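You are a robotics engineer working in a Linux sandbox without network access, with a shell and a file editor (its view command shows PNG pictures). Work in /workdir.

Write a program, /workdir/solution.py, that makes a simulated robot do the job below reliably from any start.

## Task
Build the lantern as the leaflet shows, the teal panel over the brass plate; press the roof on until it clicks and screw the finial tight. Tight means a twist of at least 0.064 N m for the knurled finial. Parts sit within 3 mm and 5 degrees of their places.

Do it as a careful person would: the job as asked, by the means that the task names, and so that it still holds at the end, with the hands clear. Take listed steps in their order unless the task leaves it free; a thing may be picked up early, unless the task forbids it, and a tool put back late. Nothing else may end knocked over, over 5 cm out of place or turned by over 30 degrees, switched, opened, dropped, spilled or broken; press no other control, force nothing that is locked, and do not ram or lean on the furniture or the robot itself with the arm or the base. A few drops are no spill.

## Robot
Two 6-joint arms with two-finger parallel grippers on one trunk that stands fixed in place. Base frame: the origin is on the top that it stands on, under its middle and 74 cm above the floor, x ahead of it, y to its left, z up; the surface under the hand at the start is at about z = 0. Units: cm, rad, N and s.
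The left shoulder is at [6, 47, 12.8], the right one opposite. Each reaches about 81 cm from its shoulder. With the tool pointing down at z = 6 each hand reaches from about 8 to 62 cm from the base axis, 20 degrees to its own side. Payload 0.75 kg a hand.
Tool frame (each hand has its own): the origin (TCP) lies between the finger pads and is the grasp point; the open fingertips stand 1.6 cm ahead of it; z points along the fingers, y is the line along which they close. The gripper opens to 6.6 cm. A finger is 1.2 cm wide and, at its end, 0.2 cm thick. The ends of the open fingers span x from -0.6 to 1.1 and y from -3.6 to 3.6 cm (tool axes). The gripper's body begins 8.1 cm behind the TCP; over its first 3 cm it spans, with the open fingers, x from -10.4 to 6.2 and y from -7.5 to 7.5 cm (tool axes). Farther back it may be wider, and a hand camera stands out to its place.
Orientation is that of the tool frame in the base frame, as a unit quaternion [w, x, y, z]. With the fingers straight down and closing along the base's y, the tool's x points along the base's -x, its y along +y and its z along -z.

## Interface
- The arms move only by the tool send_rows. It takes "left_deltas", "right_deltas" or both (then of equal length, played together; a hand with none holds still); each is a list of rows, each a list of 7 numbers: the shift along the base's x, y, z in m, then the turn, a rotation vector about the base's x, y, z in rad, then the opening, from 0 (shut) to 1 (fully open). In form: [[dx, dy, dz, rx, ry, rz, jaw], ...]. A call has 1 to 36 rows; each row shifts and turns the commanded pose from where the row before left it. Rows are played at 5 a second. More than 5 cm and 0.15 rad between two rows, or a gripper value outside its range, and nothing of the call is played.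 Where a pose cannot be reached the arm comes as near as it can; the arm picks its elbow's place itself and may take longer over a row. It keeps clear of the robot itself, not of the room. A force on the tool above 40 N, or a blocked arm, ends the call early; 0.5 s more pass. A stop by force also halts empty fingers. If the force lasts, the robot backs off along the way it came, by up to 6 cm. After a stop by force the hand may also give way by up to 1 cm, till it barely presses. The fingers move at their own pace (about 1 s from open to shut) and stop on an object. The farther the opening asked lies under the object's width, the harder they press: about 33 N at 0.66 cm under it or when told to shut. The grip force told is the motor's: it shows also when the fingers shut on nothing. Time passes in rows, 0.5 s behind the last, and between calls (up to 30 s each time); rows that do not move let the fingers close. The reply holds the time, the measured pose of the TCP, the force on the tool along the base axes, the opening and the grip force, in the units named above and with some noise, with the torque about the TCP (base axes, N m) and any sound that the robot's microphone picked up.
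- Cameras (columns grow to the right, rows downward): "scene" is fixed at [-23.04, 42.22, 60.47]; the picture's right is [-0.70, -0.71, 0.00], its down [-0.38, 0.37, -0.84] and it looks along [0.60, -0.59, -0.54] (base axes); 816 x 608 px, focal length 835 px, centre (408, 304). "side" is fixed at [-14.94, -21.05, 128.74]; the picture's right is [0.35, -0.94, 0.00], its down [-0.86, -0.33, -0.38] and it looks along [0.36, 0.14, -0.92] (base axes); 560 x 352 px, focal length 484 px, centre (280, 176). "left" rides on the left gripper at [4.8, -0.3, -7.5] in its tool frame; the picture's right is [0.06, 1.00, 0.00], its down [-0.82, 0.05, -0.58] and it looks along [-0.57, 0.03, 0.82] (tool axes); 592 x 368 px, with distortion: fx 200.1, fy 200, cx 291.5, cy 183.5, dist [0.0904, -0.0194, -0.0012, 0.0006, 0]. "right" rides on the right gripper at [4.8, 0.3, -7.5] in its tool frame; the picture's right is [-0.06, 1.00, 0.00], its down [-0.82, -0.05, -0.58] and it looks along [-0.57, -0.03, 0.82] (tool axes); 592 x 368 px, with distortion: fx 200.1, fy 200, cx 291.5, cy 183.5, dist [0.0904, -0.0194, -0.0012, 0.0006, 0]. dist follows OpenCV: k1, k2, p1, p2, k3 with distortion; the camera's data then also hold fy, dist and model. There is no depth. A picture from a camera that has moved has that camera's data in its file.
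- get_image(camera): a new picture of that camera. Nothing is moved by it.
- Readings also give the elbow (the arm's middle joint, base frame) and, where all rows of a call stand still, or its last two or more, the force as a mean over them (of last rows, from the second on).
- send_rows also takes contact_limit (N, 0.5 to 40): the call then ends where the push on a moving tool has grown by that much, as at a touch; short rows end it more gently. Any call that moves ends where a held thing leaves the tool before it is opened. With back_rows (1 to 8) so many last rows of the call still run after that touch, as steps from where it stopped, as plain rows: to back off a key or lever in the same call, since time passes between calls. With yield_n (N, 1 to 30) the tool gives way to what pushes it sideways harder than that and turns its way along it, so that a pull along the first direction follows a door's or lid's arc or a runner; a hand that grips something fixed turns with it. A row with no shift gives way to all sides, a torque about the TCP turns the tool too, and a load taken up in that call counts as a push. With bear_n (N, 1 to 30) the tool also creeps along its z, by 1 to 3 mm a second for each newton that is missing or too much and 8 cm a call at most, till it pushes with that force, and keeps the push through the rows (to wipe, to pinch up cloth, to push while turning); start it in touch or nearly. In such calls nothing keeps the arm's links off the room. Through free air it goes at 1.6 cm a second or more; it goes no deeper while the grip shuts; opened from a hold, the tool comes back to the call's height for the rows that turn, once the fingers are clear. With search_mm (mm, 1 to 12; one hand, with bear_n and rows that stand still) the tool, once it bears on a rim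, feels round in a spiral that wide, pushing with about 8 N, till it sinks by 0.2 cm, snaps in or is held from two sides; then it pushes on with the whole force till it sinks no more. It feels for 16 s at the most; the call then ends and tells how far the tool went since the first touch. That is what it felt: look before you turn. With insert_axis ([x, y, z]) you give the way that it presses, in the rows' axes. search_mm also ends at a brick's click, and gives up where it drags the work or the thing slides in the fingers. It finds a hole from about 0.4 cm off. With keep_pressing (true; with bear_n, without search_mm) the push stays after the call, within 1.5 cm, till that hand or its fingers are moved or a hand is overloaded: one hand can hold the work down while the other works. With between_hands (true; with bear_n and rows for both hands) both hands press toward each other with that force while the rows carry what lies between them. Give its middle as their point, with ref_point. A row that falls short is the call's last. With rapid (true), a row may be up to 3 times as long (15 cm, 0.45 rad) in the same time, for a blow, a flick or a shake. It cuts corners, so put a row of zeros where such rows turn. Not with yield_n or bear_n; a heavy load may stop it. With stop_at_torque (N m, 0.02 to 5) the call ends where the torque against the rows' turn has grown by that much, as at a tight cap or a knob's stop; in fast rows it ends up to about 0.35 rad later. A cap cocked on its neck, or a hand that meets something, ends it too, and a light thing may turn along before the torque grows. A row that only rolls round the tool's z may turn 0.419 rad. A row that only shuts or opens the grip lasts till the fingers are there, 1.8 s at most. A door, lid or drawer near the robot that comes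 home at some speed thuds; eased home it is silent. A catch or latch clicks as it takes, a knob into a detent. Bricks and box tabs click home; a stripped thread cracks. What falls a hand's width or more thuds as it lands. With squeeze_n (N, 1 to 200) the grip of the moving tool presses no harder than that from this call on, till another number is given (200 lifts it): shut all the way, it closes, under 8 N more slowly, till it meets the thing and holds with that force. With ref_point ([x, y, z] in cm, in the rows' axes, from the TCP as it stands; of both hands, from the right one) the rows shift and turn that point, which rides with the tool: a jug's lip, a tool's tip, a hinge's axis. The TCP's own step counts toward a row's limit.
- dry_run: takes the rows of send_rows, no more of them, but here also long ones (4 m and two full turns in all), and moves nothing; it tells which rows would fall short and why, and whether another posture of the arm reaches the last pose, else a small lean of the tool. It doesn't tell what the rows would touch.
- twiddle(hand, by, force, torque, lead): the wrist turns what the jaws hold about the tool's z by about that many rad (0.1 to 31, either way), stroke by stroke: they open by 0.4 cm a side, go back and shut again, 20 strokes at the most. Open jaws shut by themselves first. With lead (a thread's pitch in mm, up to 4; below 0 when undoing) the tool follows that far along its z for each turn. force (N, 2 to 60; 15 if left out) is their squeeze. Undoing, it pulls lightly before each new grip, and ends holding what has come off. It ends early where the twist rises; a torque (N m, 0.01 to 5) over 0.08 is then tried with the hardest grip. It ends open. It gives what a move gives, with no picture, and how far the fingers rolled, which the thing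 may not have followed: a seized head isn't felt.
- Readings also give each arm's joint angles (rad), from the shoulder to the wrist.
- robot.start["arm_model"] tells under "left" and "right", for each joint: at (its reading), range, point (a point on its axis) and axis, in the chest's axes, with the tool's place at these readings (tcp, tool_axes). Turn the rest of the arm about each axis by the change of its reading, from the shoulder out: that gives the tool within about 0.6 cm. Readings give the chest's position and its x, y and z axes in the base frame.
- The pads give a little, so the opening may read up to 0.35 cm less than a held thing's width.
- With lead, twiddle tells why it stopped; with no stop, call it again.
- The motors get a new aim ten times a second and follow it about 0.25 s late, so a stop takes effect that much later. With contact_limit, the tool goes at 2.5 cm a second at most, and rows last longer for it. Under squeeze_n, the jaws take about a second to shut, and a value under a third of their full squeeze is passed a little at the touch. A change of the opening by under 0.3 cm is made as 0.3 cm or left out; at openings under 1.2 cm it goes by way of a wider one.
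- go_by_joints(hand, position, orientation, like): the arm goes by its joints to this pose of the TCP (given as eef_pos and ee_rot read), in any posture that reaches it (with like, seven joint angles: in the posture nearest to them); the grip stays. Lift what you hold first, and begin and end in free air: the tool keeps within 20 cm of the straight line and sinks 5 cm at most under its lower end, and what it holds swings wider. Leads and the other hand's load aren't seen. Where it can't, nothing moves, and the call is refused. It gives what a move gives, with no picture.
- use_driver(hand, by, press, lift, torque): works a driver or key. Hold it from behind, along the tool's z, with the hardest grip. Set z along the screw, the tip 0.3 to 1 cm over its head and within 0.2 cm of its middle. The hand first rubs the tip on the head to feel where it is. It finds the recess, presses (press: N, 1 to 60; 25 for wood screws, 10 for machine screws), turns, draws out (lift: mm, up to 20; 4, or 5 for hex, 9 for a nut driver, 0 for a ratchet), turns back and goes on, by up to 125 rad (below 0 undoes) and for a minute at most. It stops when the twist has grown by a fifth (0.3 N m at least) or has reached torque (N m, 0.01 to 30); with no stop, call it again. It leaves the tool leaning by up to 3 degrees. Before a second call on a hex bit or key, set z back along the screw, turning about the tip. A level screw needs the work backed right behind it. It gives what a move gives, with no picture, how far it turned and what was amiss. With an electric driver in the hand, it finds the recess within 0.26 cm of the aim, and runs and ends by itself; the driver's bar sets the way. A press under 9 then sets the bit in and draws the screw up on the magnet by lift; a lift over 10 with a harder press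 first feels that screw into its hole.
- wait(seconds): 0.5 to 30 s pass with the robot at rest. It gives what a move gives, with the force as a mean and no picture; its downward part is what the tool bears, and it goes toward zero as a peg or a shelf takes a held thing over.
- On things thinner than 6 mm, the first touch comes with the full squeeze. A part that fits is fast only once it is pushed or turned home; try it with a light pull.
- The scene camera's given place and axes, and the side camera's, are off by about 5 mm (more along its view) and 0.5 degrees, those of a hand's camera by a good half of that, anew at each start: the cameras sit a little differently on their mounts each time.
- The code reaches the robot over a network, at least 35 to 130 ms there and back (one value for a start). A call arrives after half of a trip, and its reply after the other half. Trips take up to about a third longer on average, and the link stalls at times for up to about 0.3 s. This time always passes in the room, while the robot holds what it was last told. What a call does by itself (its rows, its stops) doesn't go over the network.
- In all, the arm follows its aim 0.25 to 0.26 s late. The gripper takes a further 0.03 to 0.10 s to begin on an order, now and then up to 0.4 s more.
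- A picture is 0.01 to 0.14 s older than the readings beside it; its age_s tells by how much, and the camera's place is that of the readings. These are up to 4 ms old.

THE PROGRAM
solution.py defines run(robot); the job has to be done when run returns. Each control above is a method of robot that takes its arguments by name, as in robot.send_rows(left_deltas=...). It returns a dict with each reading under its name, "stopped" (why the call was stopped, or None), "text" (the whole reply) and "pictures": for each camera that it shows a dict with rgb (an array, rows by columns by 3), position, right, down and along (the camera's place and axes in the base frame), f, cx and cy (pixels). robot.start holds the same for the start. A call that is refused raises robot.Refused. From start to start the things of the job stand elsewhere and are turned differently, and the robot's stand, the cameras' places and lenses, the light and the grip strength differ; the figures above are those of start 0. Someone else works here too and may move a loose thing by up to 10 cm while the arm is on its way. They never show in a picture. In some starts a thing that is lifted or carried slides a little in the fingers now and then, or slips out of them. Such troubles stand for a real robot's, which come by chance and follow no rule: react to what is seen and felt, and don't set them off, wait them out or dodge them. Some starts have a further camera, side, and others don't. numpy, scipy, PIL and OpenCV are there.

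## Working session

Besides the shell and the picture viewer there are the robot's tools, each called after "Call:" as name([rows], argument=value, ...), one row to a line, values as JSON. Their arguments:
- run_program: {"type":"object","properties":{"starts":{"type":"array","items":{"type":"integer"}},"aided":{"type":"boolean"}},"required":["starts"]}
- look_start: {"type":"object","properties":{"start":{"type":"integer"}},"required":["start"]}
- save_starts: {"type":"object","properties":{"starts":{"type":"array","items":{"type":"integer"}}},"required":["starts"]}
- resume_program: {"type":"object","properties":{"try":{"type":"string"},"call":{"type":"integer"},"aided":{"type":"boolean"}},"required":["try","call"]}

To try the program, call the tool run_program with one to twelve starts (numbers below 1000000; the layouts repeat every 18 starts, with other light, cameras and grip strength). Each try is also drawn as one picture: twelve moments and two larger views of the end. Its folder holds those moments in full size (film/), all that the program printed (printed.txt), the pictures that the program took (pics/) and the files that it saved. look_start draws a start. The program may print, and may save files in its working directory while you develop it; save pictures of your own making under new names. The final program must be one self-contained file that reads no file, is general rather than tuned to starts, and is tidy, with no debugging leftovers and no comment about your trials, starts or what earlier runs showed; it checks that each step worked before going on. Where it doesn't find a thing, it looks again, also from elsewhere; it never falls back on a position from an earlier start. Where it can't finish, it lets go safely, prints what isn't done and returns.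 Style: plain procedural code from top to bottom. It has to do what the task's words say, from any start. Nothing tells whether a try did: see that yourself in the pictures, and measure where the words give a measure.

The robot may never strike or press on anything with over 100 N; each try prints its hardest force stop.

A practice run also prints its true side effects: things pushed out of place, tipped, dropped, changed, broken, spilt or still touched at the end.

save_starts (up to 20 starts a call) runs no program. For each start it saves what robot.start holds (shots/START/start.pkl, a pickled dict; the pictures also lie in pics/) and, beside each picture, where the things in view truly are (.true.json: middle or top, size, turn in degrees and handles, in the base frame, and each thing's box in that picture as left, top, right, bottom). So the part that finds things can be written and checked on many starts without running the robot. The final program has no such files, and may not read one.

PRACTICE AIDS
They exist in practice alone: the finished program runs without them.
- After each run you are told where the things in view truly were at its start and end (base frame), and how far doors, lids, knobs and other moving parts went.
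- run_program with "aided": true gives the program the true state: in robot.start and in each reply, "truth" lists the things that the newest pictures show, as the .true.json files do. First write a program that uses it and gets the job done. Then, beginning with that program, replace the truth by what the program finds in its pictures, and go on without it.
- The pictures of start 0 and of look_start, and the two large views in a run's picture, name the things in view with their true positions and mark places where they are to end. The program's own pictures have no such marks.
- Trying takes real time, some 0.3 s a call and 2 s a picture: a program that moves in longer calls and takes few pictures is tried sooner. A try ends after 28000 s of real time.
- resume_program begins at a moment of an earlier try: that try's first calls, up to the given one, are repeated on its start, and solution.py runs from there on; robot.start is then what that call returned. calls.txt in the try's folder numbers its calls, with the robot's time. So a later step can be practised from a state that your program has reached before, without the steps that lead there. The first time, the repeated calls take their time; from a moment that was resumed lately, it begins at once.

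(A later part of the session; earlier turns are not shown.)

```bash
cd /workdir && wc -l dev/p[0-9]_*.py && cat dev/p1_geo.py dev/p2_arm.py
```

```text
   81 dev/p1_geo.py
  161 dev/p2_arm.py
   72 dev/p3_shape.py
  185 dev/p4_see.py
  182 dev/p5_track.py
  202 dev/p6_handle.py
  332 dev/p7_job.py
 1215 total
import cv2
import numpy as np
from scipy.linalg import block_diag
from scipy.ndimage import gaussian_filter1d
from scipy.spatial import ConvexHull
from scipy.spatial.transform import Rotation

inv = np.linalg.inv
norm = np.linalg.norm


class Trouble(Exception):
    """A step that can't be finished."""


class Slipped(Trouble):
    """The held part has left the fingers."""


# ---------------------------------------------------------------- poses (4 x 4, cm)

def pose(position=(0, 0, 0), rotation=np.eye(3)):
    T = np.eye(4)
    T[:3, :3], T[:3, 3] = rotation, position
    return T


def shift(x=0.0, y=0.0, z=0.0):
    return pose((x, y, z))


def turn(x=0.0, y=0.0, z=0.0):
    """A pure turn by a rotation vector in degrees."""
    return pose(rotation=Rotation.from_rotvec([x, y, z], degrees=True).as_matrix())


def step(d):
    """The pose of a shift d[:3] and a rotation vector d[3:6]."""
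    return pose(d[:3], Rotation.from_rotvec(d[3:6]).as_matrix())


def gap(A, B):
    """Shift and rotation vector from A to B, in A's axes."""
    D = inv(A) @ B
    return np.r_[D[:3, 3], Rotation.from_matrix(D[:3, :3]).as_rotvec()]


def world_gap(A, B):
    """Shift and rotation vector from A to B, in the base's axes."""
    return np.r_[B[:3, 3] - A[:3, 3], Rotation.from_matrix(B[:3, :3] @ A[:3, :3].T).as_rotvec()]


def apply(T, points):
    return np.asarray(points, float) @ T[:3, :3].T + T[:3, 3]


def unit(v):
    return v / np.maximum(norm(v, axis=-1, keepdims=True), 1e-9)


def wrap(angle, period=360.0):
    return (angle + period / 2) % period - period / 2


def yaw_of(T):
    return np.degrees(np.arctan2(T[1, 0], T[0, 0]))


def tilt_of(T):
    return np.degrees(np.arccos(np.clip(T[2, 2], -1, 1)))


def upright(x, y, z, yaw=0.0):
    return shift(x, y, z) @ turn(z=yaw)


def pointing_down(x, y, z, yaw=0.0):
    """A tool pose with the fingers straight down; at yaw 0 its camera looks away from the robot."""
    return upright(x, y, z, yaw) @ turn(y=180)


# ---------------------------------------------------------------- the arms

JOINTS = [0, 1, 3, 4, 5, 6]
SLACK = np.array([2.0, 8.0, 8.0, 2.0, 3.3, 2.3]) / 1000    # how far each joint trails its aim, rad
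FULL_OPENING = 6.6
NOW = {}        # the robot and its latest readings
ARM = {}        # for each hand: its kinematics, calibration and load


def set_up_arms(robot):
    NOW.clear()
    NOW.update(robot=robot, reading=robot.start, heard="")
    chest = pose(robot.start["chest position"], Rotation.from_matrix(np.array(robot.start["chest axes"]).T).as_matrix())
    for hand in ("left", "right"):
        model = robot.start["arm_model"][hand]
        ARM[hand] = dict(
            at=np.array(model["at"])[JOINTS], range=np.array(model["range"])[JOINTS],
            points=apply(chest, np.array(model["point"])[JOINTS]),
            axes=unit(np.array(model["axis"])[JOINTS] @ chest[:3, :3].T),
            tool=chest @ pose(model["tcp"], Rotation.from_matrix(np.array(model["tool_axes"]).T).as_matrix()),
            offset=np.zeros(6), lag=np.zeros(6), opening=FULL_OPENING, load=None)


def forward(hand, q):
    """The tool's pose at the joint angles q, and its Jacobian."""
    arm, T, axes, points = ARM[hand], np.eye(4), [], []
    for axis, point, angle in zip(arm["axes"], arm["points"], q - arm["at"]):
        axes.append(T[:3, :3] @ axis)
        points.append(apply(T, point))
        R = cv2.Rodrigues(axis * angle)[0]
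        T = T @ pose(point - R @ point, R)
    T = T @ arm["tool"]
    return T, np.vstack([np.cross(axes, T[:3, 3] - np.array(points)).T, np.transpose(axes)])


def inverse(hand, goal, q):
    """The joint angles near q that put the tool at goal, or None."""
    q = q.copy()
    for _ in range(40):
        T, jacobian = forward(hand, q)
        error = world_gap(T, goal)
        if abs(error).max() < 1e-4:
            return q
        change = np.linalg.lstsq(jacobian, error, rcond=None)[0]
        q += change * min(1.0, 0.3 / max(abs(change[:5]).max(), 1e-9))
    return None


def joints(hand):
    """The true joint angles: the readings with the offsets that the pictures have shown."""
    return np.array(NOW["reading"][hand + "_joint angles"])[JOINTS] + ARM[hand]["offset"]


def tool(hand):
    return forward(hand, joints(hand))[0]


def posture(hand, goal):
    """The joint angles for goal if it is well within the arm's reach, else None."""
    arm, seed = ARM[hand], joints(hand)
    seed[1:5] = 0.2, 1.2, 0.0, 1.7
    seed[5] += np.sign(arm["axes"][5][2]) * np.radians(wrap(yaw_of(goal) - yaw_of(forward(hand, seed)[0])))
    q = inverse(hand, goal, seed)
    if q is None:
        return None
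    q[5] = wrap(q[5], 2 * np.pi)
    read = q - arm["offset"]
    inside = (read > arm["range"][:, 0] + 0.08).all() and (read < arm["range"][:, 1] - 0.08).all()
    return q if inside and q[2] > 0.3 else None


def send(hand, steps, **options):
    """Play rows of [shift in cm, rotation vector] with the hand's present opening."""
    jaw = min(1.0, ARM[hand]["opening"] / FULL_OPENING)
    rows = [[*(float(v) / 100 for v in s[:3]), *(float(v) for v in s[3:]), jaw] for s in steps]
    for first in range(0, len(rows), 36):
        NOW["reading"] = NOW["robot"].send_rows(**{hand + "_deltas": rows[first:first + 36]}, **options)
        NOW["heard"] += NOW["reading"].get("heard") or ""
        if NOW["reading"]["stopped"]:
            break
    if ARM[hand]["load"] and not holding(hand):
        raise Slipped(f"the {ARM[hand]['load']} slipped out of the fingers")
    return NOW["reading"]["stopped"]


def softness(hand, q):
    """How far each joint's aim has to lie above it to bear the arm, and how far ahead of it to turn it (rad)."""
    levers = forward(hand, q)[1][2] / 50
    return np.array([0, 0.025, 0.009, 0, 0, 0]) * levers, SLACK + np.array([0, 0.011, 0, 0, 0, 0]) * abs(levers)


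def move(hand, *goals, pace=3.0, free=True):
    """Go through the goals in straight lines, at most pace cm a row. Gives the reason of a stop, or None.

    Each joint is aimed ahead by its slack while it turns, and eased back at the end. Where the way isn't free,
    what a joint falls short by is kept as its lag, which the next move takes back.
    """
    arm, path = ARM[hand], [joints(hand)]
    for goal in goals:
        first, last = path[-1], posture(hand, goal)
        if last is None:
            raise Trouble(f"the {hand} arm doesn't reach {np.round(goal[:3, 3], 1)}")
        start = forward(hand, first)[0]
        way = goal[:3, 3] - start[:3, 3]
        angle = max(norm(world_gap(start, goal)[3:]), abs(last[5] - first[5]) - abs(last[0] - first[0]))
        count = int(np.ceil(max(norm(way) / pace, angle / min(0.1, pace / 12), 1)))
        for s in np.arange(1, count + 1) / count:
            q = first + s * (last - first)
            straight = inverse(hand, pose(start[:3, 3] + s * way, forward(hand, q)[0][:3, :3]), q)
            path.append(q if straight is None else straight)
    sag, slack = softness(hand, path[0])
    aims, lead, anchor = [path[0] + sag + arm["lag"]], np.zeros(6), path[0]
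    for q in path[1:]:
        sag, slack = softness(hand, q)
        moving = abs(q - anchor) > 0.0005 + slack / 20
        lead, anchor = np.where(moving, np.sign(q - anchor), lead), np.where(moving, q, anchor)
        if len(aims) == 1:
            aims.append(path[0] + sag + lead * slack)
        aims.append(q + sag + lead * slack)
    aims += [aims[-1], path[-1] + sag]
    poses = [forward(hand, q - arm["offset"])[0] for q in aims]
    steps = []
    for A, B in zip(poses, poses[1:]):
        whole = world_gap(A, B)
        parts = int(max(norm(whole[:3]) / 4.9, norm(whole[3:]) / 0.148)) + 1
        steps += [whole / parts] * parts
    stopped = send(hand, steps)
    arm["lag"] = (path[-1] - joints(hand)) * (not stopped)
    if free:
        arm["lag"] = np.where(abs(joints(hand) - path[0]) > 0.0025, 0, np.clip(arm["lag"], -slack, slack))
    return stopped


def settle(hand, goal, within=0.08, tries=4, pace=3.0):
    """Go to goal and correct what the readings show to be left."""
    for _ in range(tries):
        stopped = move(hand, goal, pace=pace)
        error = world_gap(tool(hand), goal)
        if stopped or (norm(error[:2]) < within and abs(error[2]) < 2 * within and norm(error[3:]) < within / 10):
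            break
    return stopped


def set_opening(hand, opening, squeeze=200):
    ARM[hand]["opening"] = opening
    send(hand, [np.zeros(6)] * 2, squeeze_n=squeeze)


def roll(hand, angle, rate=0.145, **options):
    """Roll the tool about its own z, by the wrist alone; clockwise from above where the angle is positive."""
    q = joints(hand)
    axis = forward(hand, q - ARM[hand]["offset"] + softness(hand, q)[0])[0][:3, 2]
    count = int(abs(angle) / rate) + 1
    return send(hand, [np.r_[0, 0, 0, axis * angle / count]] * count, **options)


def ease_off(hand, force):
    """Take back the depth to which the aim has crept in bearing down with this force."""
    send(hand, [np.r_[0, 0, 0.2 + 0.04 * force, 0, 0, 0]] * 2)
```

View /workdir/tmp/a.png

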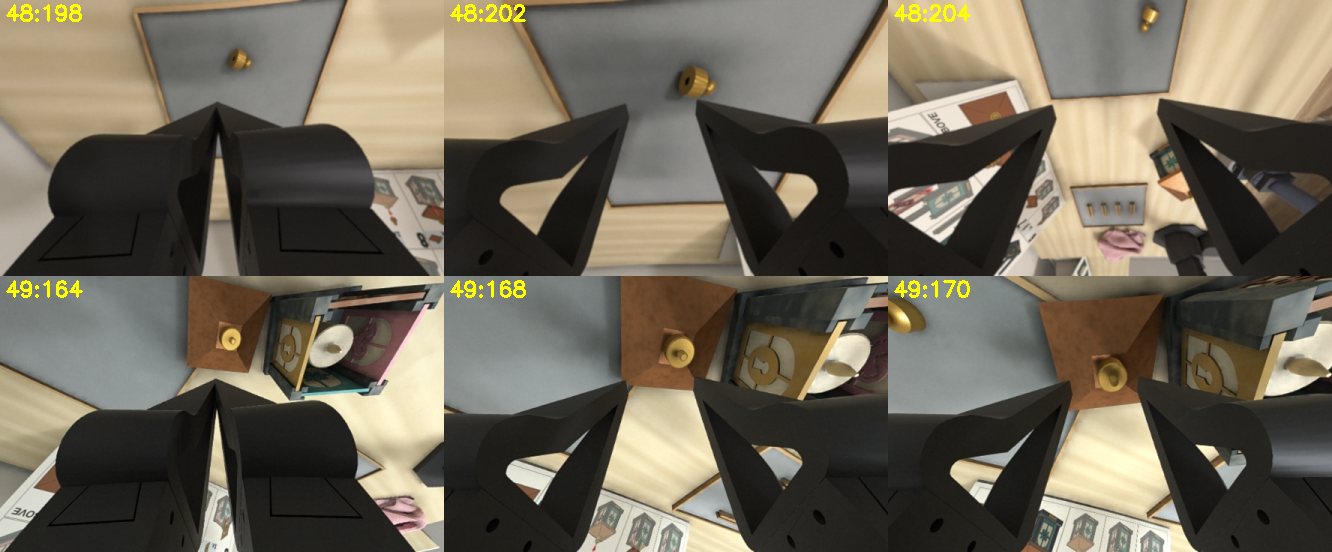

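```bash
cd /workdir && cat dev/p3_shape.py dev/p4_see.py
```

```text
# ---------------------------------------------------------------- the parts' shapes (cm), as convex solids

def solid(corners, colour):
    """A convex solid: its planes, and points along its edges with their stretches of edge and the two faces' normals."""
    corners = np.array(corners, float)
    hull, points, ways, normals = ConvexHull(corners), [], [], []
    for i, (triangle, neighbours) in enumerate(zip(hull.simplices, hull.neighbors)):
        for k, j in enumerate(neighbours):
            if j > i and hull.equations[i, :3] @ hull.equations[j, :3] < 0.9999:
                a, b = corners[np.delete(triangle, k)]
                count = max(1, round(norm(b - a) / 0.2))
                points += [a + (b - a) * (n + 0.5) / count for n in range(count)]
                ways += [(b - a) / count] * count
                normals += [hull.equations[[i, j], :3]] * count
    return dict(colour=colour, corners=corners, planes=np.unique(hull.equations.round(5), axis=0),
                points=np.array(points), ways=np.array(ways), normals=np.array(normals))


def block(xs, ys, zs, colour):
    return solid([(x, y, z) for x in xs for y in ys for z in zs], colour)


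def lathed(profile, colour, sides=20):
    """A solid with the given (radius, height) pairs round the z axis; the radii are those of its flats."""
    angles = (np.arange(sides) + 0.5) * 2 * np.pi / sides
    stretch = 2 ** 0.5 if sides == 4 else 1.005
    return solid([(r * stretch * np.cos(a), r * stretch * np.sin(a), z) for r, z in profile for a in angles], colour)


def placed(solids, T):
    R, t = T[:3, :3], T[:3, 3]
    return [dict(colour=s["colour"], corners=apply(T, s["corners"]), points=apply(T, s["points"]), ways=s["ways"] @ R.T,
                 normals=s["normals"] @ R.T, planes=s["planes"] @ inv(T)) for s in solids]


def distance_to(body, origin, rays):
    """How far along each ray it enters the solid; inf where it misses."""
    slope = rays @ body["planes"][:, :3].T
    t = -(body["planes"] @ np.r_[origin, 1]) / np.where(abs(slope) < 1e-9, 1e-9, slope)
    enters, leaves = np.where(slope < 0, t, -np.inf).max(-1), np.where(slope >= 0, t, np.inf).min(-1)
    return np.where((enters < leaves) & (leaves > 0), enters, np.inf)


def fingers(width, first, last):
    """The fingers in the tool's frame, between two distances from their tips."""
    y = width / 2
    return [solid([(x, side * (y + out), TIP - d) for d in (first, last) for x, out in (
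        (-0.15 - 0.36 * d, 0.1 * d), (0.83 + 0.1 * d, 0.1 * d), (0.83 + 0.205 * d, 0.2 + 0.415 * d), (-0.15, 0.2 + 0.415 * d))],
        "black") for side in (-1, 1)]


TIP = 1.6               # the fingertips' lead on the TCP
PAD = 0.35              # the pads' middle along the tool's x
MAT = 0.6               # the height of the trays' mats
FLOOR, POST_TOP, GROOVE = 1.6, 9.6, 3.45
PANEL_WIDTH, PANEL_HEIGHT = 5.9, 7.9
EAVES, COLLAR_TOP, STUD_TOP = 0.82, 4.25, 5.2
PANELS = ("teal", "pink", "brown", "gold")      # the leaflet's order, anticlockwise from the brass plate

SHAPES = {
    "frame": [lathed([(4.4, 0), (4.4, 1.45)], "iron", 4)] + [
        block((x * 2.6, x * 4), (y * 2.6, y * 4), (1.45, POST_TOP), "iron") for x in (-1, 1) for y in (-1, 1)],
    "candle": [lathed([(1.9, 0), (1.9, 5.0)], "cream", 24), lathed([(0.2, 5.0), (0.4, 5.7), (0.05, 6.7)], "cream", 8)],
    "roof": [lathed([(4.5, 0), (4.5, EAVES), (1.3, 2.8)], "copper", 4), lathed([(1.09, 2.8), (1.09, COLLAR_TOP)], "brass"),
             lathed([(0.28, COLLAR_TOP), (0.28, STUD_TOP)], "brass", 8)],
    "finial": [lathed([(1.09, 0), (1.09, 1.25), (0.3, 1.6)], "brass"),
               lathed([(0.3, 1.6), (0.65, 1.9), (0.65, 2.42), (0.1, 3.0)], "brass", 12)],
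    **{name: [block((-PANEL_WIDTH / 2, PANEL_WIDTH / 2), (-0.15, 0.15), (0, PANEL_HEIGHT), name)] for name in PANELS}}
SYMMETRY = {"frame": 90, "roof": 90, **dict.fromkeys(PANELS, 180)}
RACK = [block((-3.7, 3.7), (-0.85, 0.85), (0, 1.3), "wood")]


# ---------------------------------------------------------------- pictures

# Each colour's tone (log of red / green, of blue / green and of green), and its spread in saturation, hue and brightness.
COLOURS = {
    "black": ((0.01, -0.01, 3.4), (0.1, 0.1, 0.5)),
    "iron": ((-0.06, 0.04, 4.0), (0.06, 0.04, 0.45)),
    "cream": ((0.03, -0.1, 5.1), (0.045, 0.032, 0.5)),
    "copper": ((0.34, -0.33, 4.5), (0.07, 0.035, 0.45)),
    "brass": ((0.19, -0.54, 4.45), (0.15, 0.04, 0.6)),
    "teal": ((-0.46, 0.03, 4.6), (0.15, 0.05, 0.5)),
    "pink": ((0.29, 0.045, 4.6), (0.07, 0.045, 0.5)),
    "gold": ((0.175, -0.44, 4.55), (0.105, 0.025, 0.5)),
    "brown": ((0.22, -0.165, 4.2), (0.07, 0.029, 0.5))}


def project(picture, points):
    """Where points of the base frame show in the picture."""
    lens, seen = picture["lens"], apply(inv(picture["pose"]), points)
    x, y = np.moveaxis(seen[..., :2] / np.maximum(seen[..., 2:], 0.3), -1, 0)
    k1, k2, p1, p2, k3 = lens.get("dist", np.zeros(5))
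    r = np.minimum(x * x + y * y, 3.0)
    gain = 1 + r * (k1 + r * (k2 + r * k3)) + 2 * (p1 * y + p2 * x)
    return np.stack([lens["f"] * (x * gain + p2 * r) + lens["cx"], lens.get("fy", lens["f"]) * (y * gain + p1 * r) + lens["cy"]], -1)


def sample(image, pixels):
    flat = pixels.reshape(-1, 2).astype(np.float32)
    rows = np.resize(flat, (len(flat) // 1000 + 1, 1000, 2))
    values = cv2.remap(image, rows, None, cv2.INTER_LINEAR)
    return values.reshape(-1, *image.shape[2:])[:len(flat)].reshape(*pixels.shape[:-1], *image.shape[2:])


def develop(shot, T, covering=()):
    """A picture ready for use: taken from the pose T, with the pixels marked that the covering solids leave clear."""
    rgb = shot["rgb"].astype(np.float32)
    logs = np.log(cv2.GaussianBlur(rgb, (0, 0), 0.8) + 4)
    picture = dict(lens=shot, pose=T, light=255 * (rgb / 255) ** GAMMA @ CONTRASTS, likeness={}, tones=logs[..., [0, 2, 1]] - logs[..., [1]] * np.float32([1, 1, 0]))
    clear = np.zeros(rgb.shape[:2], np.uint8)
    clear[3:-3, 3:-3] = 1
    for body in covering:
        cv2.fillConvexPoly(clear, cv2.convexHull(project(picture, body["points"]).round().astype(np.int32)), 0)
    picture["clear"] = cv2.erode(clear, np.ones((5, 5))).astype(np.float32)
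    if covering:
        picture["tones"][..., :2] -= 0.8 * np.median(picture["tones"][-70:-10, np.r_[10:100, -100:-10], :2], axis=(0, 1))
    picture["tones"][..., :2] *= np.exp(0.35 * (picture["tones"][..., 2:] - 4.5))
    return picture


GAMMA = 1.3
CONTRASTS = np.float32([[0.5, 2.2, 0], [1.0, -2.2, -2.2], [0.2, 0, 2.2]])


def likeness(picture, colour):
    """For each pixel, from 0 to 1, how well it goes with the colour."""
    if colour not in picture["likeness"]:
        tone, spreads = np.float32(COLOURS[colour])
        a, b = unit(tone[:2])
        off = (picture["tones"] - tone) @ np.float32([[a, -b, 0], [b, a, 0], [0, 0, 1]]) / spreads
        off[..., 1] /= 1 + 2 * np.clip((picture["lens"]["rgb"].max(-1) - 225.0) / 25, 0, 1)      # glare spoils the hue
        picture["likeness"][colour] = 1 / (1 + (np.square(off).sum(-1) / 5) ** 3)
    return picture["likeness"][colour]


def outline(picture, solids, others):
    """Points of the solids' outlines that the picture should show, with their outward normals, colours and
    lengths in pixels, and the share of the whole outline that they make up."""
    eye, rims = picture["pose"][:3, 3], []
    for body in solids:
        facing = np.einsum("nkj,nj->nk", body["normals"], eye - body["points"])
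        rim = facing[:, 0] * facing[:, 1] < 0
        rims.append((body["points"][rim], body["ways"][rim], body["normals"][rim].sum(1), np.full(rim.sum(), body["colour"])))
    points, ways, outward, colours = (np.concatenate(column) for column in zip(*rims))
    normals = unit(np.cross(ways, points - eye))
    normals *= np.sign((normals * outward).sum(1))[:, None]
    pixel = norm(points - eye, axis=1) / picture["lens"]["f"]
    lengths = norm(np.cross(ways, unit(points - eye)), axis=1) / pixel
    rays = np.stack([points + normals * pixel[:, None] * out - eye for out in (-1.5, 0.3, 2.5)])

    def unhidden(bodies):
        depths = [(distance_to(body, eye, rays), (colours == body["colour"]) | ("iron" in colours)) for body in bodies]
        return ~np.any([np.where(alike, np.isfinite(depth[1:]).any(0), (depth < 1).any(0)) for depth, alike in depths], axis=0)

    own = unhidden(solids)
    shown = own & unhidden(others) & (sample(picture["clear"], project(picture, points)) > 0.99)
    return points[shown], normals[shown], colours[shown], lengths[shown], shown.sum() / max(1, own.sum())


def edge_marks(picture, pixels, ways, colours, offsets):
    """Along each line across the outline: how much each place looks like the edge of a thing of that colour."""
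    lines = pixels[:, None] + offsets[:, None] * ways[:, None]
    light = sample(picture["light"], lines)
    slope = norm(gaussian_filter1d(light, 3, axis=1, order=1), axis=-1) * 4
    like = np.zeros(slope.shape)
    for colour in set(colours):
        like[colours == colour] = sample(likeness(picture, colour), lines[colours == colour])
    peaks = (slope >= np.roll(slope, 1, 1)) & (slope > np.roll(slope, -1, 1))
    dark = np.clip((4.3 - sample(picture["tones"], lines)[..., 2]) / 0.3, 0, 1)     # dark edges lose their own colour
    like = np.maximum(like, dark * (colours == "iron")[:, None])
    inside = np.maximum(np.roll(like, 5, 1), np.roll(like, 9, 1))
    outside = np.minimum(np.roll(like, -6, 1), np.roll(like, -10, 1))
    marks = peaks * slope ** 2 / (slope ** 2 + np.clip(light[..., 0] / 16, 4, 8) ** 2) * (0.04 + inside * (1 - 0.85 * outside))
    return marks * (sample(picture["clear"], lines) > 0.5) * (abs(offsets) < offsets[-1] - 2.5)


def fit(picture, solids, guess, doubt, others=(), reach=8.0):
    """Fit the solids' outline to the picture. doubt is the covariance of guess, in its own axes.

    Gives the pose, how much of the outline is shown, the share of that which lies on edges, and what it tells
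    (an inverse covariance).
    """
    T, prior = guess, block_diag(inv(doubt), 1 / 0.5 ** 2)     # the seventh unknown: by how many pixels the edges bloom
    for width in [reach / 2 ** (n / 2) for n in range(12) if reach / 2 ** (n / 2) > 1.2] + [1.0, 0.8]:
        points, normals, colours, lengths, shown = outline(picture, placed(solids, T), others)
        if len(points) < 10:
            return dict(pose=guess, share=0.0, shown=0.0, told=np.zeros((6, 6)))
        pixels = project(picture, points)
        ways = (project(picture, points + normals / 100) - pixels) * 100
        offsets = np.arange(-round(10 * width) - 14, round(10 * width) + 15) / 4
        marks = edge_marks(picture, pixels, unit(ways), colours, offsets)
        local = normals @ T[:3, :3]
        jacobian = np.c_[local, np.cross(apply(inv(T), points), local)] * norm(ways, axis=1, keepdims=True)
        jacobian = np.c_[jacobian, np.ones(len(points))]
        change, so_far = np.zeros(7), np.r_[gap(guess, T), 0]
        for _ in range(3):
            pull = marks * np.exp(-0.5 * np.square((offsets - (jacobian @ change)[:, None]) / width))
            trust = pull.sum(1) / (pull.sum(1) + 0.15)
            target = pull @ offsets / (pull.sum(1) + 1e-9)
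            weighted = jacobian.T * trust * np.minimum(lengths / 2, 1) / (1.2 * width) ** 2
            told = weighted @ jacobian
            change = np.linalg.solve(told + prior, weighted @ target - prior @ so_far)
        T = T @ step(change)
    told = told[:6, :6] - np.outer(told[6, :6], told[6, :6]) / (told + prior)[6, 6]
    return dict(pose=T, share=(trust > 0.55) @ lengths / lengths.sum(), shown=shown, told=told, dev=(points, normals, jacobian, target - jacobian @ change, trust * np.minimum(lengths / 2, 1), ways, trust))


def spread(x, y, z, tilt, yaw):
    """A pose's covariance from its spreads in cm and degrees."""
    return np.diag(np.r_[x, y, z, np.radians([tilt, tilt, yaw])] ** 2)


def camera_pose(shot):
    return pose(shot["position"], Rotation.from_matrix(np.array([shot["right"], shot["down"], shot["along"]]).T).as_matrix())


def calibrate_camera(hand, shot):
    """Find how the hand's camera sits on its mount, from where it sees the fingertips."""
    start = NOW["robot"].start
    w, x, y, z = start[hand + "_ee_rot"]
    given = inv(pose(start[hand + "_eef_pos"], Rotation.from_quat([x, y, z, w]).as_matrix())) @ camera_pose(start["pictures"][hand])
    width = NOW["reading"][hand + "_width"]
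    tips, rest = placed(fingers(width, 0, 2), inv(given)), placed(fingers(width, 1.9, 5), inv(given))
    found = fit(develop(shot, np.eye(4)), tips, np.eye(4), spread(0.2, 0.2, 0.4, 0.2, 0.2), rest, reach=6)
    ARM[hand]["mount"] = given @ inv(found["pose"])


def hand_picture(hand, shot):
    T = tool(hand)
    return develop(shot, T @ ARM[hand]["mount"], placed(fingers(NOW["reading"][hand + "_width"], 0, 9), T))


def search(picture, name, heights, count=5):
    """Upright poses of the part at which the picture has its colour inside the outline and not around it, best first."""
    solids = [s for s in SHAPES[name] if s["colour"] == SHAPES[name][0]["colour"]]
    points = np.vstack([s["points"] for s in solids])
    outward = unit(np.vstack([s["normals"].sum(1) for s in solids]) * np.ptp(points, axis=0))
    lowest, inset = (2.5, 0.85) if name in PANELS else (-1, 0.3)     # a panel's foot is hidden by its rack
    some = np.random.default_rng(0).permutation(np.flatnonzero(points[:, 2] > lowest))[:80]
    probes = np.stack([points[some] - inset * outward[some], points[some] + (inset + 0.4) * outward[some]])
    like = cv2.GaussianBlur(likeness(picture, solids[0]["colour"]) * picture["clear"], (0, 0), 1)
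    places = np.array([(x, y, z) for x in np.arange(7, 48, 0.5) for y in np.arange(-52, 52, 0.5) for z in heights])
    places = places[norm(places[:, :2] - picture["pose"][:2, 3], axis=1) < 26]
    places = places[sample(like, project(picture, places[:, None] + probes[0, :12])).mean(1) > 0.15]
    scored = []
    for yaw in range(0, SYMMETRY.get(name, 1), 10):
        pixels = project(picture, places[:, None, None] + apply(turn(z=yaw), probes))
        clear = sample(picture["clear"], pixels).sum(2)
        means = sample(like, pixels).sum(2) / np.maximum(clear, 55)
        scored += [(score, *place, yaw) for score, place in zip(means[:, 0] - means[:, 1], places) if score > 0.12]
    poses = []
    for _, *place, yaw in sorted(scored, reverse=True)[:2000]:
        if len(poses) < count and all(norm(T[:3, 3] - place) > 1.4 for T in poses):
            poses.append(upright(*place, yaw))
    return poses
```

```bash
cd /workdir && cat dev/p5_track.py dev/p6_handle.py
```

```text
# ---------------------------------------------------------------- keeping track of the arms' errors and of the parts

LOOSE = {}      # the pose of each part that stands by itself
FITTED = {}     # the pose on the frame of each part that is built in
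SLOT = {"left": slice(0, 8), "right": slice(8, 16), **{name: slice(16 + 6 * n, 22 + 6 * n) for n, name in enumerate(SHAPES)}}
DOUBT = np.zeros((16 + 6 * len(SHAPES),) * 2)   # covariance of the joints' offsets, the cameras' tilts and the loose poses
PINCH = shift(PAD, 0, 1.0)                      # where the pads hold a part, in the tool's frame
SWINGS = np.array([(0, 0, slid, 0, swung, 0) for slid in np.arange(-0.2, 1.6, 0.1) for swung in np.arange(-0.5, 0.5, 0.01)])
SHIFTS = np.array([(along, 0, slid, 0, 0, 0) for slid in np.arange(-0.4, 0.5, 0.1) for along in np.arange(-2, 2, 0.04)])


def start_tracking():
    LOOSE.clear()
    FITTED.clear()
    DOUBT[:] = 0
    for hand in ARM:
        calibrate_camera(hand, NOW["robot"].start["pictures"][hand])
        reach = forward(hand, joints(hand))[1][:3]
        offsets = inv(np.eye(6) / np.radians(3) ** 2 + reach.T @ reach / 0.6 ** 2)     # degrees at the joints, mm at the tool
        DOUBT[SLOT[hand], SLOT[hand]] = block_diag(offsets, np.eye(2) * np.radians(0.35) ** 2)


def fresh_doubt(name):
    """How sure the pose of a part is that has just been spotted; the panels lean in their racks."""
    doubt = spread(1.5, 1.5, 0.04, 0.15, 10)
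    if name in PANELS:
        doubt[3, 3] = np.radians(2.5) ** 2
    return doubt


def note_place(name, T):
    LOOSE[name] = T
    DOUBT[SLOT[name]] = DOUBT[:, SLOT[name]] = 0
    DOUBT[SLOT[name], SLOT[name]] = fresh_doubt(name)


def solids_of(name):
    """The solids by which a part is seen, in its own frame: the frame by all that is built in, and at last by its roof."""
    if name == "frame" and "roof" in FITTED:
        return placed(SHAPES["roof"][:1], FITTED["roof"])
    return SHAPES[name] + [body for part, seat in FITTED.items() if name == "frame" for body in placed(SHAPES[part], seat)]


def surroundings(name):
    """The solids of all other parts, where they are believed to be."""
    poses = {**LOOSE, **{part: LOOSE["frame"] @ seat for part, seat in FITTED.items() if name != "frame" or part == "finial"}}
    poses.update({arm["load"]: tool(hand) @ arm["grip"] for hand, arm in ARM.items() if arm["load"]})
    return [body for part, T in poses.items() if part != name for body in placed(SHAPES[part], T)]


def sensitivity(hand, name, T):
    """How the part's pose as the hand's camera sees it depends on the tracked errors, and the noise of that view."""
    at, jacobian = forward(hand, joints(hand))
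    turns = np.c_[jacobian[3:], at[:3, :2]]
    shifts = np.c_[jacobian[:3], np.cross(TIP * at[:3, 2], at[:3, :2].T).T] + np.cross(turns.T, T[:3, 3] - at[:3, 3]).T
    H = np.zeros((6, len(DOUBT)))
    H[:, SLOT[name]] = np.eye(6)
    H[:, SLOT[hand]] = -np.vstack([T[:3, :3].T @ shifts, T[:3, :3].T @ turns])
    by_joint = H[:, SLOT[hand]][:, :6] * np.radians(0.04)
    floor = spread(0.02, 0.02, 0.03, 0.12, 0.1) if name == "frame" else spread(0.06, 0.06, 0.15, 0.6, 0.5)
    return H, by_joint @ by_joint.T + floor


def measure(hand, picture, name, guess, own_doubt):
    """Fit a loose part in the hand's picture, from a guess with this much doubt beyond the arm's."""
    H, noise = sensitivity(hand, name, guess)
    doubt = H[:, SLOT[hand]] @ DOUBT[SLOT[hand], SLOT[hand]] @ H[:, SLOT[hand]].T + noise + own_doubt
    others = surroundings(name) + (placed(RACK, guess) if name in PANELS else [])
    reach = np.sqrt(doubt[0, 0] + doubt[1, 1]) * picture["lens"]["f"] / norm(guess[:3, 3] - picture["pose"][:3, 3])
    found = fit(picture, solids_of(name), guess, doubt, others, np.clip(reach, 4, 12 if name in ("frame", "roof") else 6))
    return dict(found, doubt=doubt)


def learn(hand, picture, name, found):
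    """Update the arm's errors and the part's pose from a fit. Gives the pose as the hand now sees it."""
    arm, slot, told = ARM[hand], SLOT[name], found["told"]
    H, noise = sensitivity(hand, name, LOOSE[name])
    moved = gap(LOOSE[name], found["pose"])
    evidence = (told + inv(found["doubt"])) @ moved
    DOUBT[SLOT[hand], SLOT[hand]] += np.diag(np.radians([0.02] * 6 + [0] * 2) ** 2)
    expected = H @ DOUBT @ H.T + noise
    if evidence @ (moved - np.linalg.solve(told + inv(expected), evidence)) > 12:
        DOUBT[slot, slot] += spread(1, 1, 0, 0, 5)
        expected = H @ DOUBT @ H.T + noise
    gain, left = DOUBT @ H.T @ inv(expected), inv(told + inv(expected))
    change = gain @ left @ evidence
    DOUBT[:] -= gain @ (expected - left) @ gain.T
    for side in ARM:
        ARM[side]["offset"] = ARM[side]["offset"] + change[SLOT[side]][:6]
        tilt = step(np.r_[0, 0, 0, change[SLOT[side]][6:], 0])
        ARM[side]["mount"] = shift(z=TIP) @ tilt @ shift(z=-TIP) @ ARM[side]["mount"]
    for part in LOOSE:
        LOOSE[part] = LOOSE[part] @ step(change[SLOT[part]])
    in_camera = inv(picture["pose"]) @ found["pose"]
    picture["pose"] = tool(hand) @ arm["mount"]
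    return picture["pose"] @ in_camera


def take_picture(hand):
    return hand_picture(hand, NOW["robot"].get_image(camera=hand)["pictures"][hand])


def follow(hand, picture, name, turned=1.5):
    """The part's pose if the picture shows it about where it was last seen, else None."""
    if name not in LOOSE:
        return None
    found = measure(hand, picture, name, LOOSE[name], DOUBT[SLOT[name], SLOT[name]] + spread(0.25, 0.25, 0, 0, turned))
    enough = 0.72 if name in ("frame", "roof") else 0.55
    return learn(hand, picture, name, found) if found["share"] > enough and found["shown"] > 0.25 else None


def spot(hand, picture, name):
    """The part's pose if the picture shows it anywhere, else None."""
    if name == "frame" and "roof" in FITTED:
        guesses = [T @ inv(FITTED["roof"]) for T in search(picture, "roof", [FITTED["roof"][2, 3]])]
    else:
        guesses = search(picture, name, [0 if name == "frame" else MAT])
    if name == "frame" and name in LOOSE:       # it has four like sides: keep them as they were
        guesses = [T @ turn(z=90 * round((yaw_of(LOOSE[name]) - yaw_of(T)) / 90)) for T in guesses]
    fits = [(measure(hand, picture, name, T, fresh_doubt(name)), T) for T in guesses]
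    enough = 0.65 if name in ("finial", "candle") else 0.75
    fits = [(found, T) for found, T in fits if found["share"] > enough and found["shown"] > 0.55]
    if name in PANELS:      # edge-on, a panel looks like any strip of its colour
        fits = [(found, T) for found, T in fits if abs((inv(found["pose"]) @ picture["pose"])[1, 3]) > 2.5]
    if not fits:
        return None
    found, guess = max(fits, key=lambda pair: pair[0]["share"] + 0.2 * pair[0]["shown"])
    note_place(name, upright(*found["pose"][:2, 3], guess[2, 3], yaw_of(found["pose"])))
    return learn(hand, picture, name, found)


def see(hand, picture, name):
    seen = follow(hand, picture, name)
    return spot(hand, picture, name) if seen is None else seen


def see_seat(hand, picture, name, frame):
    """How far off its seat the picture shows a part that is built in, or None where it doesn't show it."""
    seat = frame @ FITTED[name]
    found = fit(picture, SHAPES[name], seat, spread(0.05, 0.05, 0.3, 0.3, 0.5), surroundings(name), 5)
    NOW["share"] = found["share"], found["shown"]
    return gap(seat, found["pose"])[:3] if found["share"] > 0.45 else None


def slip_of(hand):
    """How far the held part is known to have slid and swung in the fingers since it was gripped."""
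    return gap(PINCH, ARM[hand]["grip"] @ inv(ARM[hand]["gripped"]) @ PINCH)


def panel_slip(hand, picture, slips):
    """Of these slips in the fingers, the one at which both ends of the held panel, seen edge-on, lie on edges of the picture."""
    arm = ARM[hand]
    name, held = arm["load"], inv(PINCH) @ arm["gripped"]
    corners = apply(held, [(x * PANEL_WIDTH / 2, 0, z) for x in (-1, 1) for z in (0, PANEL_HEIGHT)])
    moved = corners @ Rotation.from_rotvec(slips[:, 3:]).as_matrix().transpose(0, 2, 1) + slips[:, None, :3]
    pixels, offsets = project(picture, apply(tool(hand) @ PINCH, moved)), np.arange(-24, 25) / 4
    scores = -abs(slips - slip_of(hand)) @ [0.15, 0, 0.25, 0, 1.5, 0]
    for down, colours in ((-1, [name]), (1, [name, "iron"])):       # the far end is often in deep shade
        ends = pixels[np.arange(len(slips)), (down * pixels[..., 1]).argmax(1)]
        ways = np.tile([0.0, down], (len(ends), 1))
        marks = np.max([edge_marks(picture, ends, ways, np.full(len(ends), colour), offsets) for colour in colours], axis=0)
        scores += (marks * np.exp(-0.5 * np.square(offsets / 1.5))).max(1)
    return step(slips[scores.argmax()])


def see_load(hand, picture):
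    """Measure how the held part sits in the fingers, where it may have slid or swung; tells whether it is seen there."""
    arm = ARM[hand]
    name, pinch, held = arm["load"], tool(hand) @ PINCH, inv(PINCH) @ arm["gripped"]
    if name in PANELS:
        starts, spreads = [panel_slip(hand, picture, SWINGS)], [0.03, 0.02, 0.06, 0.4, 0.4, 0.02]
    else:
        starts, spreads = [shift(z=slid) for slid in (0, 0.45, 0.9, -0.45)], [0.04, 0.02, 0.2, 0.02, 2, 3 if name == "roof" else 0.02]
    doubt = np.diag(np.r_[spreads[:3], np.radians(spreads[3:])] ** 2)
    fits = [fit(picture, placed(SHAPES[name], held), pinch @ start, doubt, surroundings(name), 3) for start in starts]
    found = max(fits, key=lambda f: f["share"] - 0.06 * norm(gap(pinch, f["pose"])[:3] - slip_of(hand)[:3]))
    if found["share"] > 0.45:
        arm["grip"] = inv(tool(hand)) @ found["pose"] @ held
    NOW["share"] = found["share"]
    return found["share"] > 0.45


# ---------------------------------------------------------------- finding, taking and carrying

SIDE = {"left": 1, "right": -1}
LOOKOUTS = [(33, 24), (23, 21), (42, 24), (35, 33), (28, 13), (38, 14), (28, 3), (18, 3), (18, 12)]     # none folds the elbow back
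WORK_PLACE = np.array([16.5, 0.0])
SPARE_PLACES = np.array([(14.0, 15.0), (13.0, 21.0)])       # on the bare table, on the hand's own side
WIDTH = {"frame": 1.4, "candle": 3.75, "roof": 2.15, "finial": 2.15, **dict.fromkeys(PANELS, 0.3)}     # where it is gripped
OPENING = {"frame": 3.2, "candle": 6.0, "roof": 4.4, "finial": 4.4, **dict.fromkeys(PANELS, 2.4)}      # to come with


def raised(T, height):
    return shift(z=height) @ T


def heading(T):
    """The yaw of a tool pose that points down."""
    return yaw_of(T @ turn(y=180))


def other(hand):
    return "left" if hand == "right" else "right"


def travel(hand, goal):
    """Go to goal over everything that stands on the table."""
    arm, here = ARM[hand], tool(hand)
    hanging = apply(arm["grip"], SHAPES[arm["load"]][0]["corners"])[:, 2].max() if arm["load"] else 0
    clear = max([POST_TOP] + [body["corners"][:, 2].max() for body in surroundings(arm["load"])]) + max(TIP, hanging) + 1.2
    over = [raised(T, clear - T[2, 3]) for T in (here, goal) if T[2, 3] < clear - 0.3]
    if move(hand, *(over if norm((goal - here)[:2, 3]) > 1.5 else []), goal, pace=4.0):
        raise Trouble(f"the {hand} arm was stopped on its way")


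def park(hand):
    if SIDE[hand] * tool(hand)[1, 3] < 24:
        travel(hand, pointing_down(33, 30 * SIDE[hand], 24, -60 * SIDE[hand]))


def best_reached(hand, goals, headroom, yaw=0.0):
    """Of the goals that the hand reaches, also from above, the one whose heading is nearest to yaw; else None."""
    goals = sorted(goals, key=lambda T: abs(wrap(heading(T) - yaw)))
    return next((T for T in goals if all(posture(hand, raised(T, up)) is not None for up in (0, headroom))), None)


def look_around(hand, name, height=24, yaw=-90):
    """Look for a part from one lookout after another, the nearest to where it was last seen first."""
    views = [pointing_down(x, y * SIDE[hand], height, yaw * SIDE[hand]) for x, y in LOOKOUTS]
    if name in LOOSE:
        last = LOOSE.pop(name) if name != "frame" else LOOSE[name]
        views.sort(key=lambda T: norm((T - last)[:2, 3]))
    elif name == "frame":
        views.sort(key=lambda T: abs(T[1, 3]))
    park(other(hand))
    if not ARM[hand]["load"]:
        ARM[hand]["opening"] = FULL_OPENING
    for view in views:
        if posture(hand, view) is not None:
            travel(hand, view)
            picture = take_picture(hand)
            for part in PANELS if name in PANELS else ():
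                if part != name and part not in LOOSE and part not in FITTED:
                    spot(hand, picture, part)
            if spot(hand, picture, name) is not None:
                return True
    return False


def find(name, hand):
    """Find a part, with this hand first; a second round looks from lower down and in another direction."""
    if not any(look_around(seeker, name, *view) for seeker in (hand, other(hand)) for view in ((24, -90), (19, -50))):
        raise Trouble(f"the {name} isn't to be found")


def nearer_hand(name):
    return "left" if LOOSE[name][1, 3] > 0 else "right"


def grasps(name):
    """Tool poses, in the part's own frame, by which it can be held."""
    pads = shift(x=-PAD)
    if name == "frame":
        return [upright(3.3 * x, 3.3 * y, 0) @ pointing_down(0, 0, 8.6, yaw) @ pads
                for x in (-1, 1) for y in (-1, 1) for yaw in (0, 90, 180, 270)]
    if name in PANELS:
        return [pointing_down(0, 0, PANEL_HEIGHT - 1.2, yaw) @ pads for yaw in (0, 180)]
    if name == "roof":
        return [pointing_down(0, 0, 3.0 + TIP, yaw) @ pads for yaw in (0, 90, 180, 270)]
    straight = [turn(z=yaw - yaw_of(LOOSE[name])) for yaw in (0, 45, -45)]
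    if name == "candle":
        return [T @ pointing_down(0, 0, 4.5) @ pads for T in straight]
    return [T @ pointing_down(0, 0, 0.55 + TIP) @ shift(x=-0.1) for T in straight]


def choose_grasp(hand, name):
    """The best grasp of the part for this hand, in the part's frame, or None."""
    T, choices = LOOSE[name], grasps(name)
    if name == "frame":
        shoulder = ARM[hand]["points"][0]
        nearest = min(norm(apply(T, G[:3, 3]) - shoulder) for G in choices)
        choices = [G for G in choices if norm(apply(T, G[:3, 3]) - shoulder) < nearest + 1]
    goal = best_reached(hand, [T @ G for G in choices], 4, -90 * SIDE[hand] if name in PANELS else 0)
    return None if goal is None else inv(T) @ goal


def holding(hand):
    """Whether the fingers are as far apart as the held part is wide."""
    return abs(NOW["reading"][hand + "_width"] + 0.1 - WIDTH[ARM[hand]["load"]]) < 0.17


def line_up(hand, name, grasp):
    """Bring the open hand over the grasp by sight. Gives the part's pose as the hand sees it, or None if it has gone."""
    height = {"frame": 3.8, "finial": 3.3, "candle": 4.4, "roof": 3.0}.get(name, 4.1)
    travel(hand, raised(LOOSE[name] @ grasp @ shift(y=3.5 if name in PANELS else 0), height + 1))
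    for turns in range(5):
        picture = take_picture(hand)
        seen = follow(hand, picture, name)
        if seen is None:
            spot(hand, picture, name)
            return None
        error = world_gap(tool(hand), raised(seen @ grasp, height))
        if turns and norm(error[:2]) < 0.15 and abs(error[2]) < 0.5 and norm(error[3:]) < 0.03:
            return seen
        move(hand, raised(seen @ grasp, height))
    return seen


def grip_from(hand, name, T, grasp):
    """The pose in the tool's frame of a part at T, once the fingers have shut from where they are and centred it."""
    off = gap(tool(hand) @ PINCH, T @ grasp @ PINCH) * [1, 0, 1, 0, 1, name == "roof"]
    return PINCH @ step(off) @ inv(PINCH) @ inv(grasp)


def take(name, seeker):
    """Find a part, with the seeking hand first, and grip it where it stands. Gives the hand that holds it."""
    for attempt in range(8):
        if name not in LOOSE or attempt % 2:
            find(name, seeker)
        hand = nearer_hand(name)
        grasp = choose_grasp(hand, name)
        if grasp is None:
            raise Trouble(f"the {name} is out of reach")
        park(other(hand))
        ARM[hand]["opening"] = OPENING[name]
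        seen = line_up(hand, name, grasp)
        if seen is None:
            continue
        settle(hand, seen @ grasp, within=0.1, tries=2, pace=1.5)
        off = gap(tool(hand), seen @ grasp)
        if norm(off[:3]) < 0.5:
            grip = grip_from(hand, name, seen, grasp)
            set_opening(hand, 0)
            ARM[hand].update(load=name, gripped=grip, grip=grip)
            print(name, 'attempt', attempt, 'off', off[:3].round(2), 'width', NOW["reading"][hand + "_width"])
            if holding(hand):
                return hand
        let_go(hand, OPENING[name])
    raise Trouble(f"the {name} can't be gripped")


def let_go(hand, opening, rise=4.5):
    """Open the fingers and draw them up."""
    ARM[hand]["load"] = None
    if abs(ARM[hand]["lag"]).max() > 0.008:
        move(hand, tool(hand))
    set_opening(hand, opening)
    move(hand, raised(tool(hand), rise), pace=1.5)


def carry(hand, *places, pace, free=True):
    """Move the held part through the places."""
    move(hand, *(T @ inv(ARM[hand]["grip"]) for T in places), pace=pace, free=free)


def stand_aside(hand):
    """Carry the held part to a free place and lower it onto the table there."""
    x, y = max(SPARE_PLACES * (1, SIDE[hand]), key=lambda place: min(norm(T[:2, 3] - place) for T in LOOSE.values()))
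    place = upright(x, y, 0, yaw_of(tool(hand) @ ARM[hand]["grip"]) - heading(tool(hand)) - 90 * SIDE[hand])
    travel(hand, raised(place, 2) @ inv(ARM[hand]["grip"]))
    carry(hand, raised(place, -0.3), pace=0.6, free=False)


def square_panel(hand):
    """Stand the held panel on the table between loose fingers, so that it rights itself, and grip it anew."""
    arm, name = ARM[hand], ARM[hand]["load"]
    grasp = min(grasps(name), key=lambda G: norm(gap(inv(arm["grip"]), G)[3:]))
    stand_aside(hand)
    for _ in range(3):
        held = tool(hand) @ arm["grip"]
        standing = upright(*held[:2, 3], 0, yaw_of(held))
        arm["load"] = None
        set_opening(hand, 1.3)
        settle(hand, standing @ grasp, within=0.15, tries=2, pace=0.8)
        set_opening(hand, 0)
        grip = grip_from(hand, name, standing, grasp)
        arm.update(load=name, gripped=grip, grip=grip)
        slip = panel_slip(hand, take_picture(hand), SHIFTS)
        arm["gripped"] = arm["grip"] = PINCH @ slip @ inv(PINCH) @ grip
        print('  squared', slip[:3, 3].round(2), arm["grip"][:3, 3].round(2), 'believed', apply(tool(hand) @ arm["grip"], (0, 0, 3.95)), [(t['centre'], t['tilt']) for t in LOG[-1]['r'].get('truth', []) if name in t['name']])
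        if abs(slip[0, 3]) < 0.3:
            break
```

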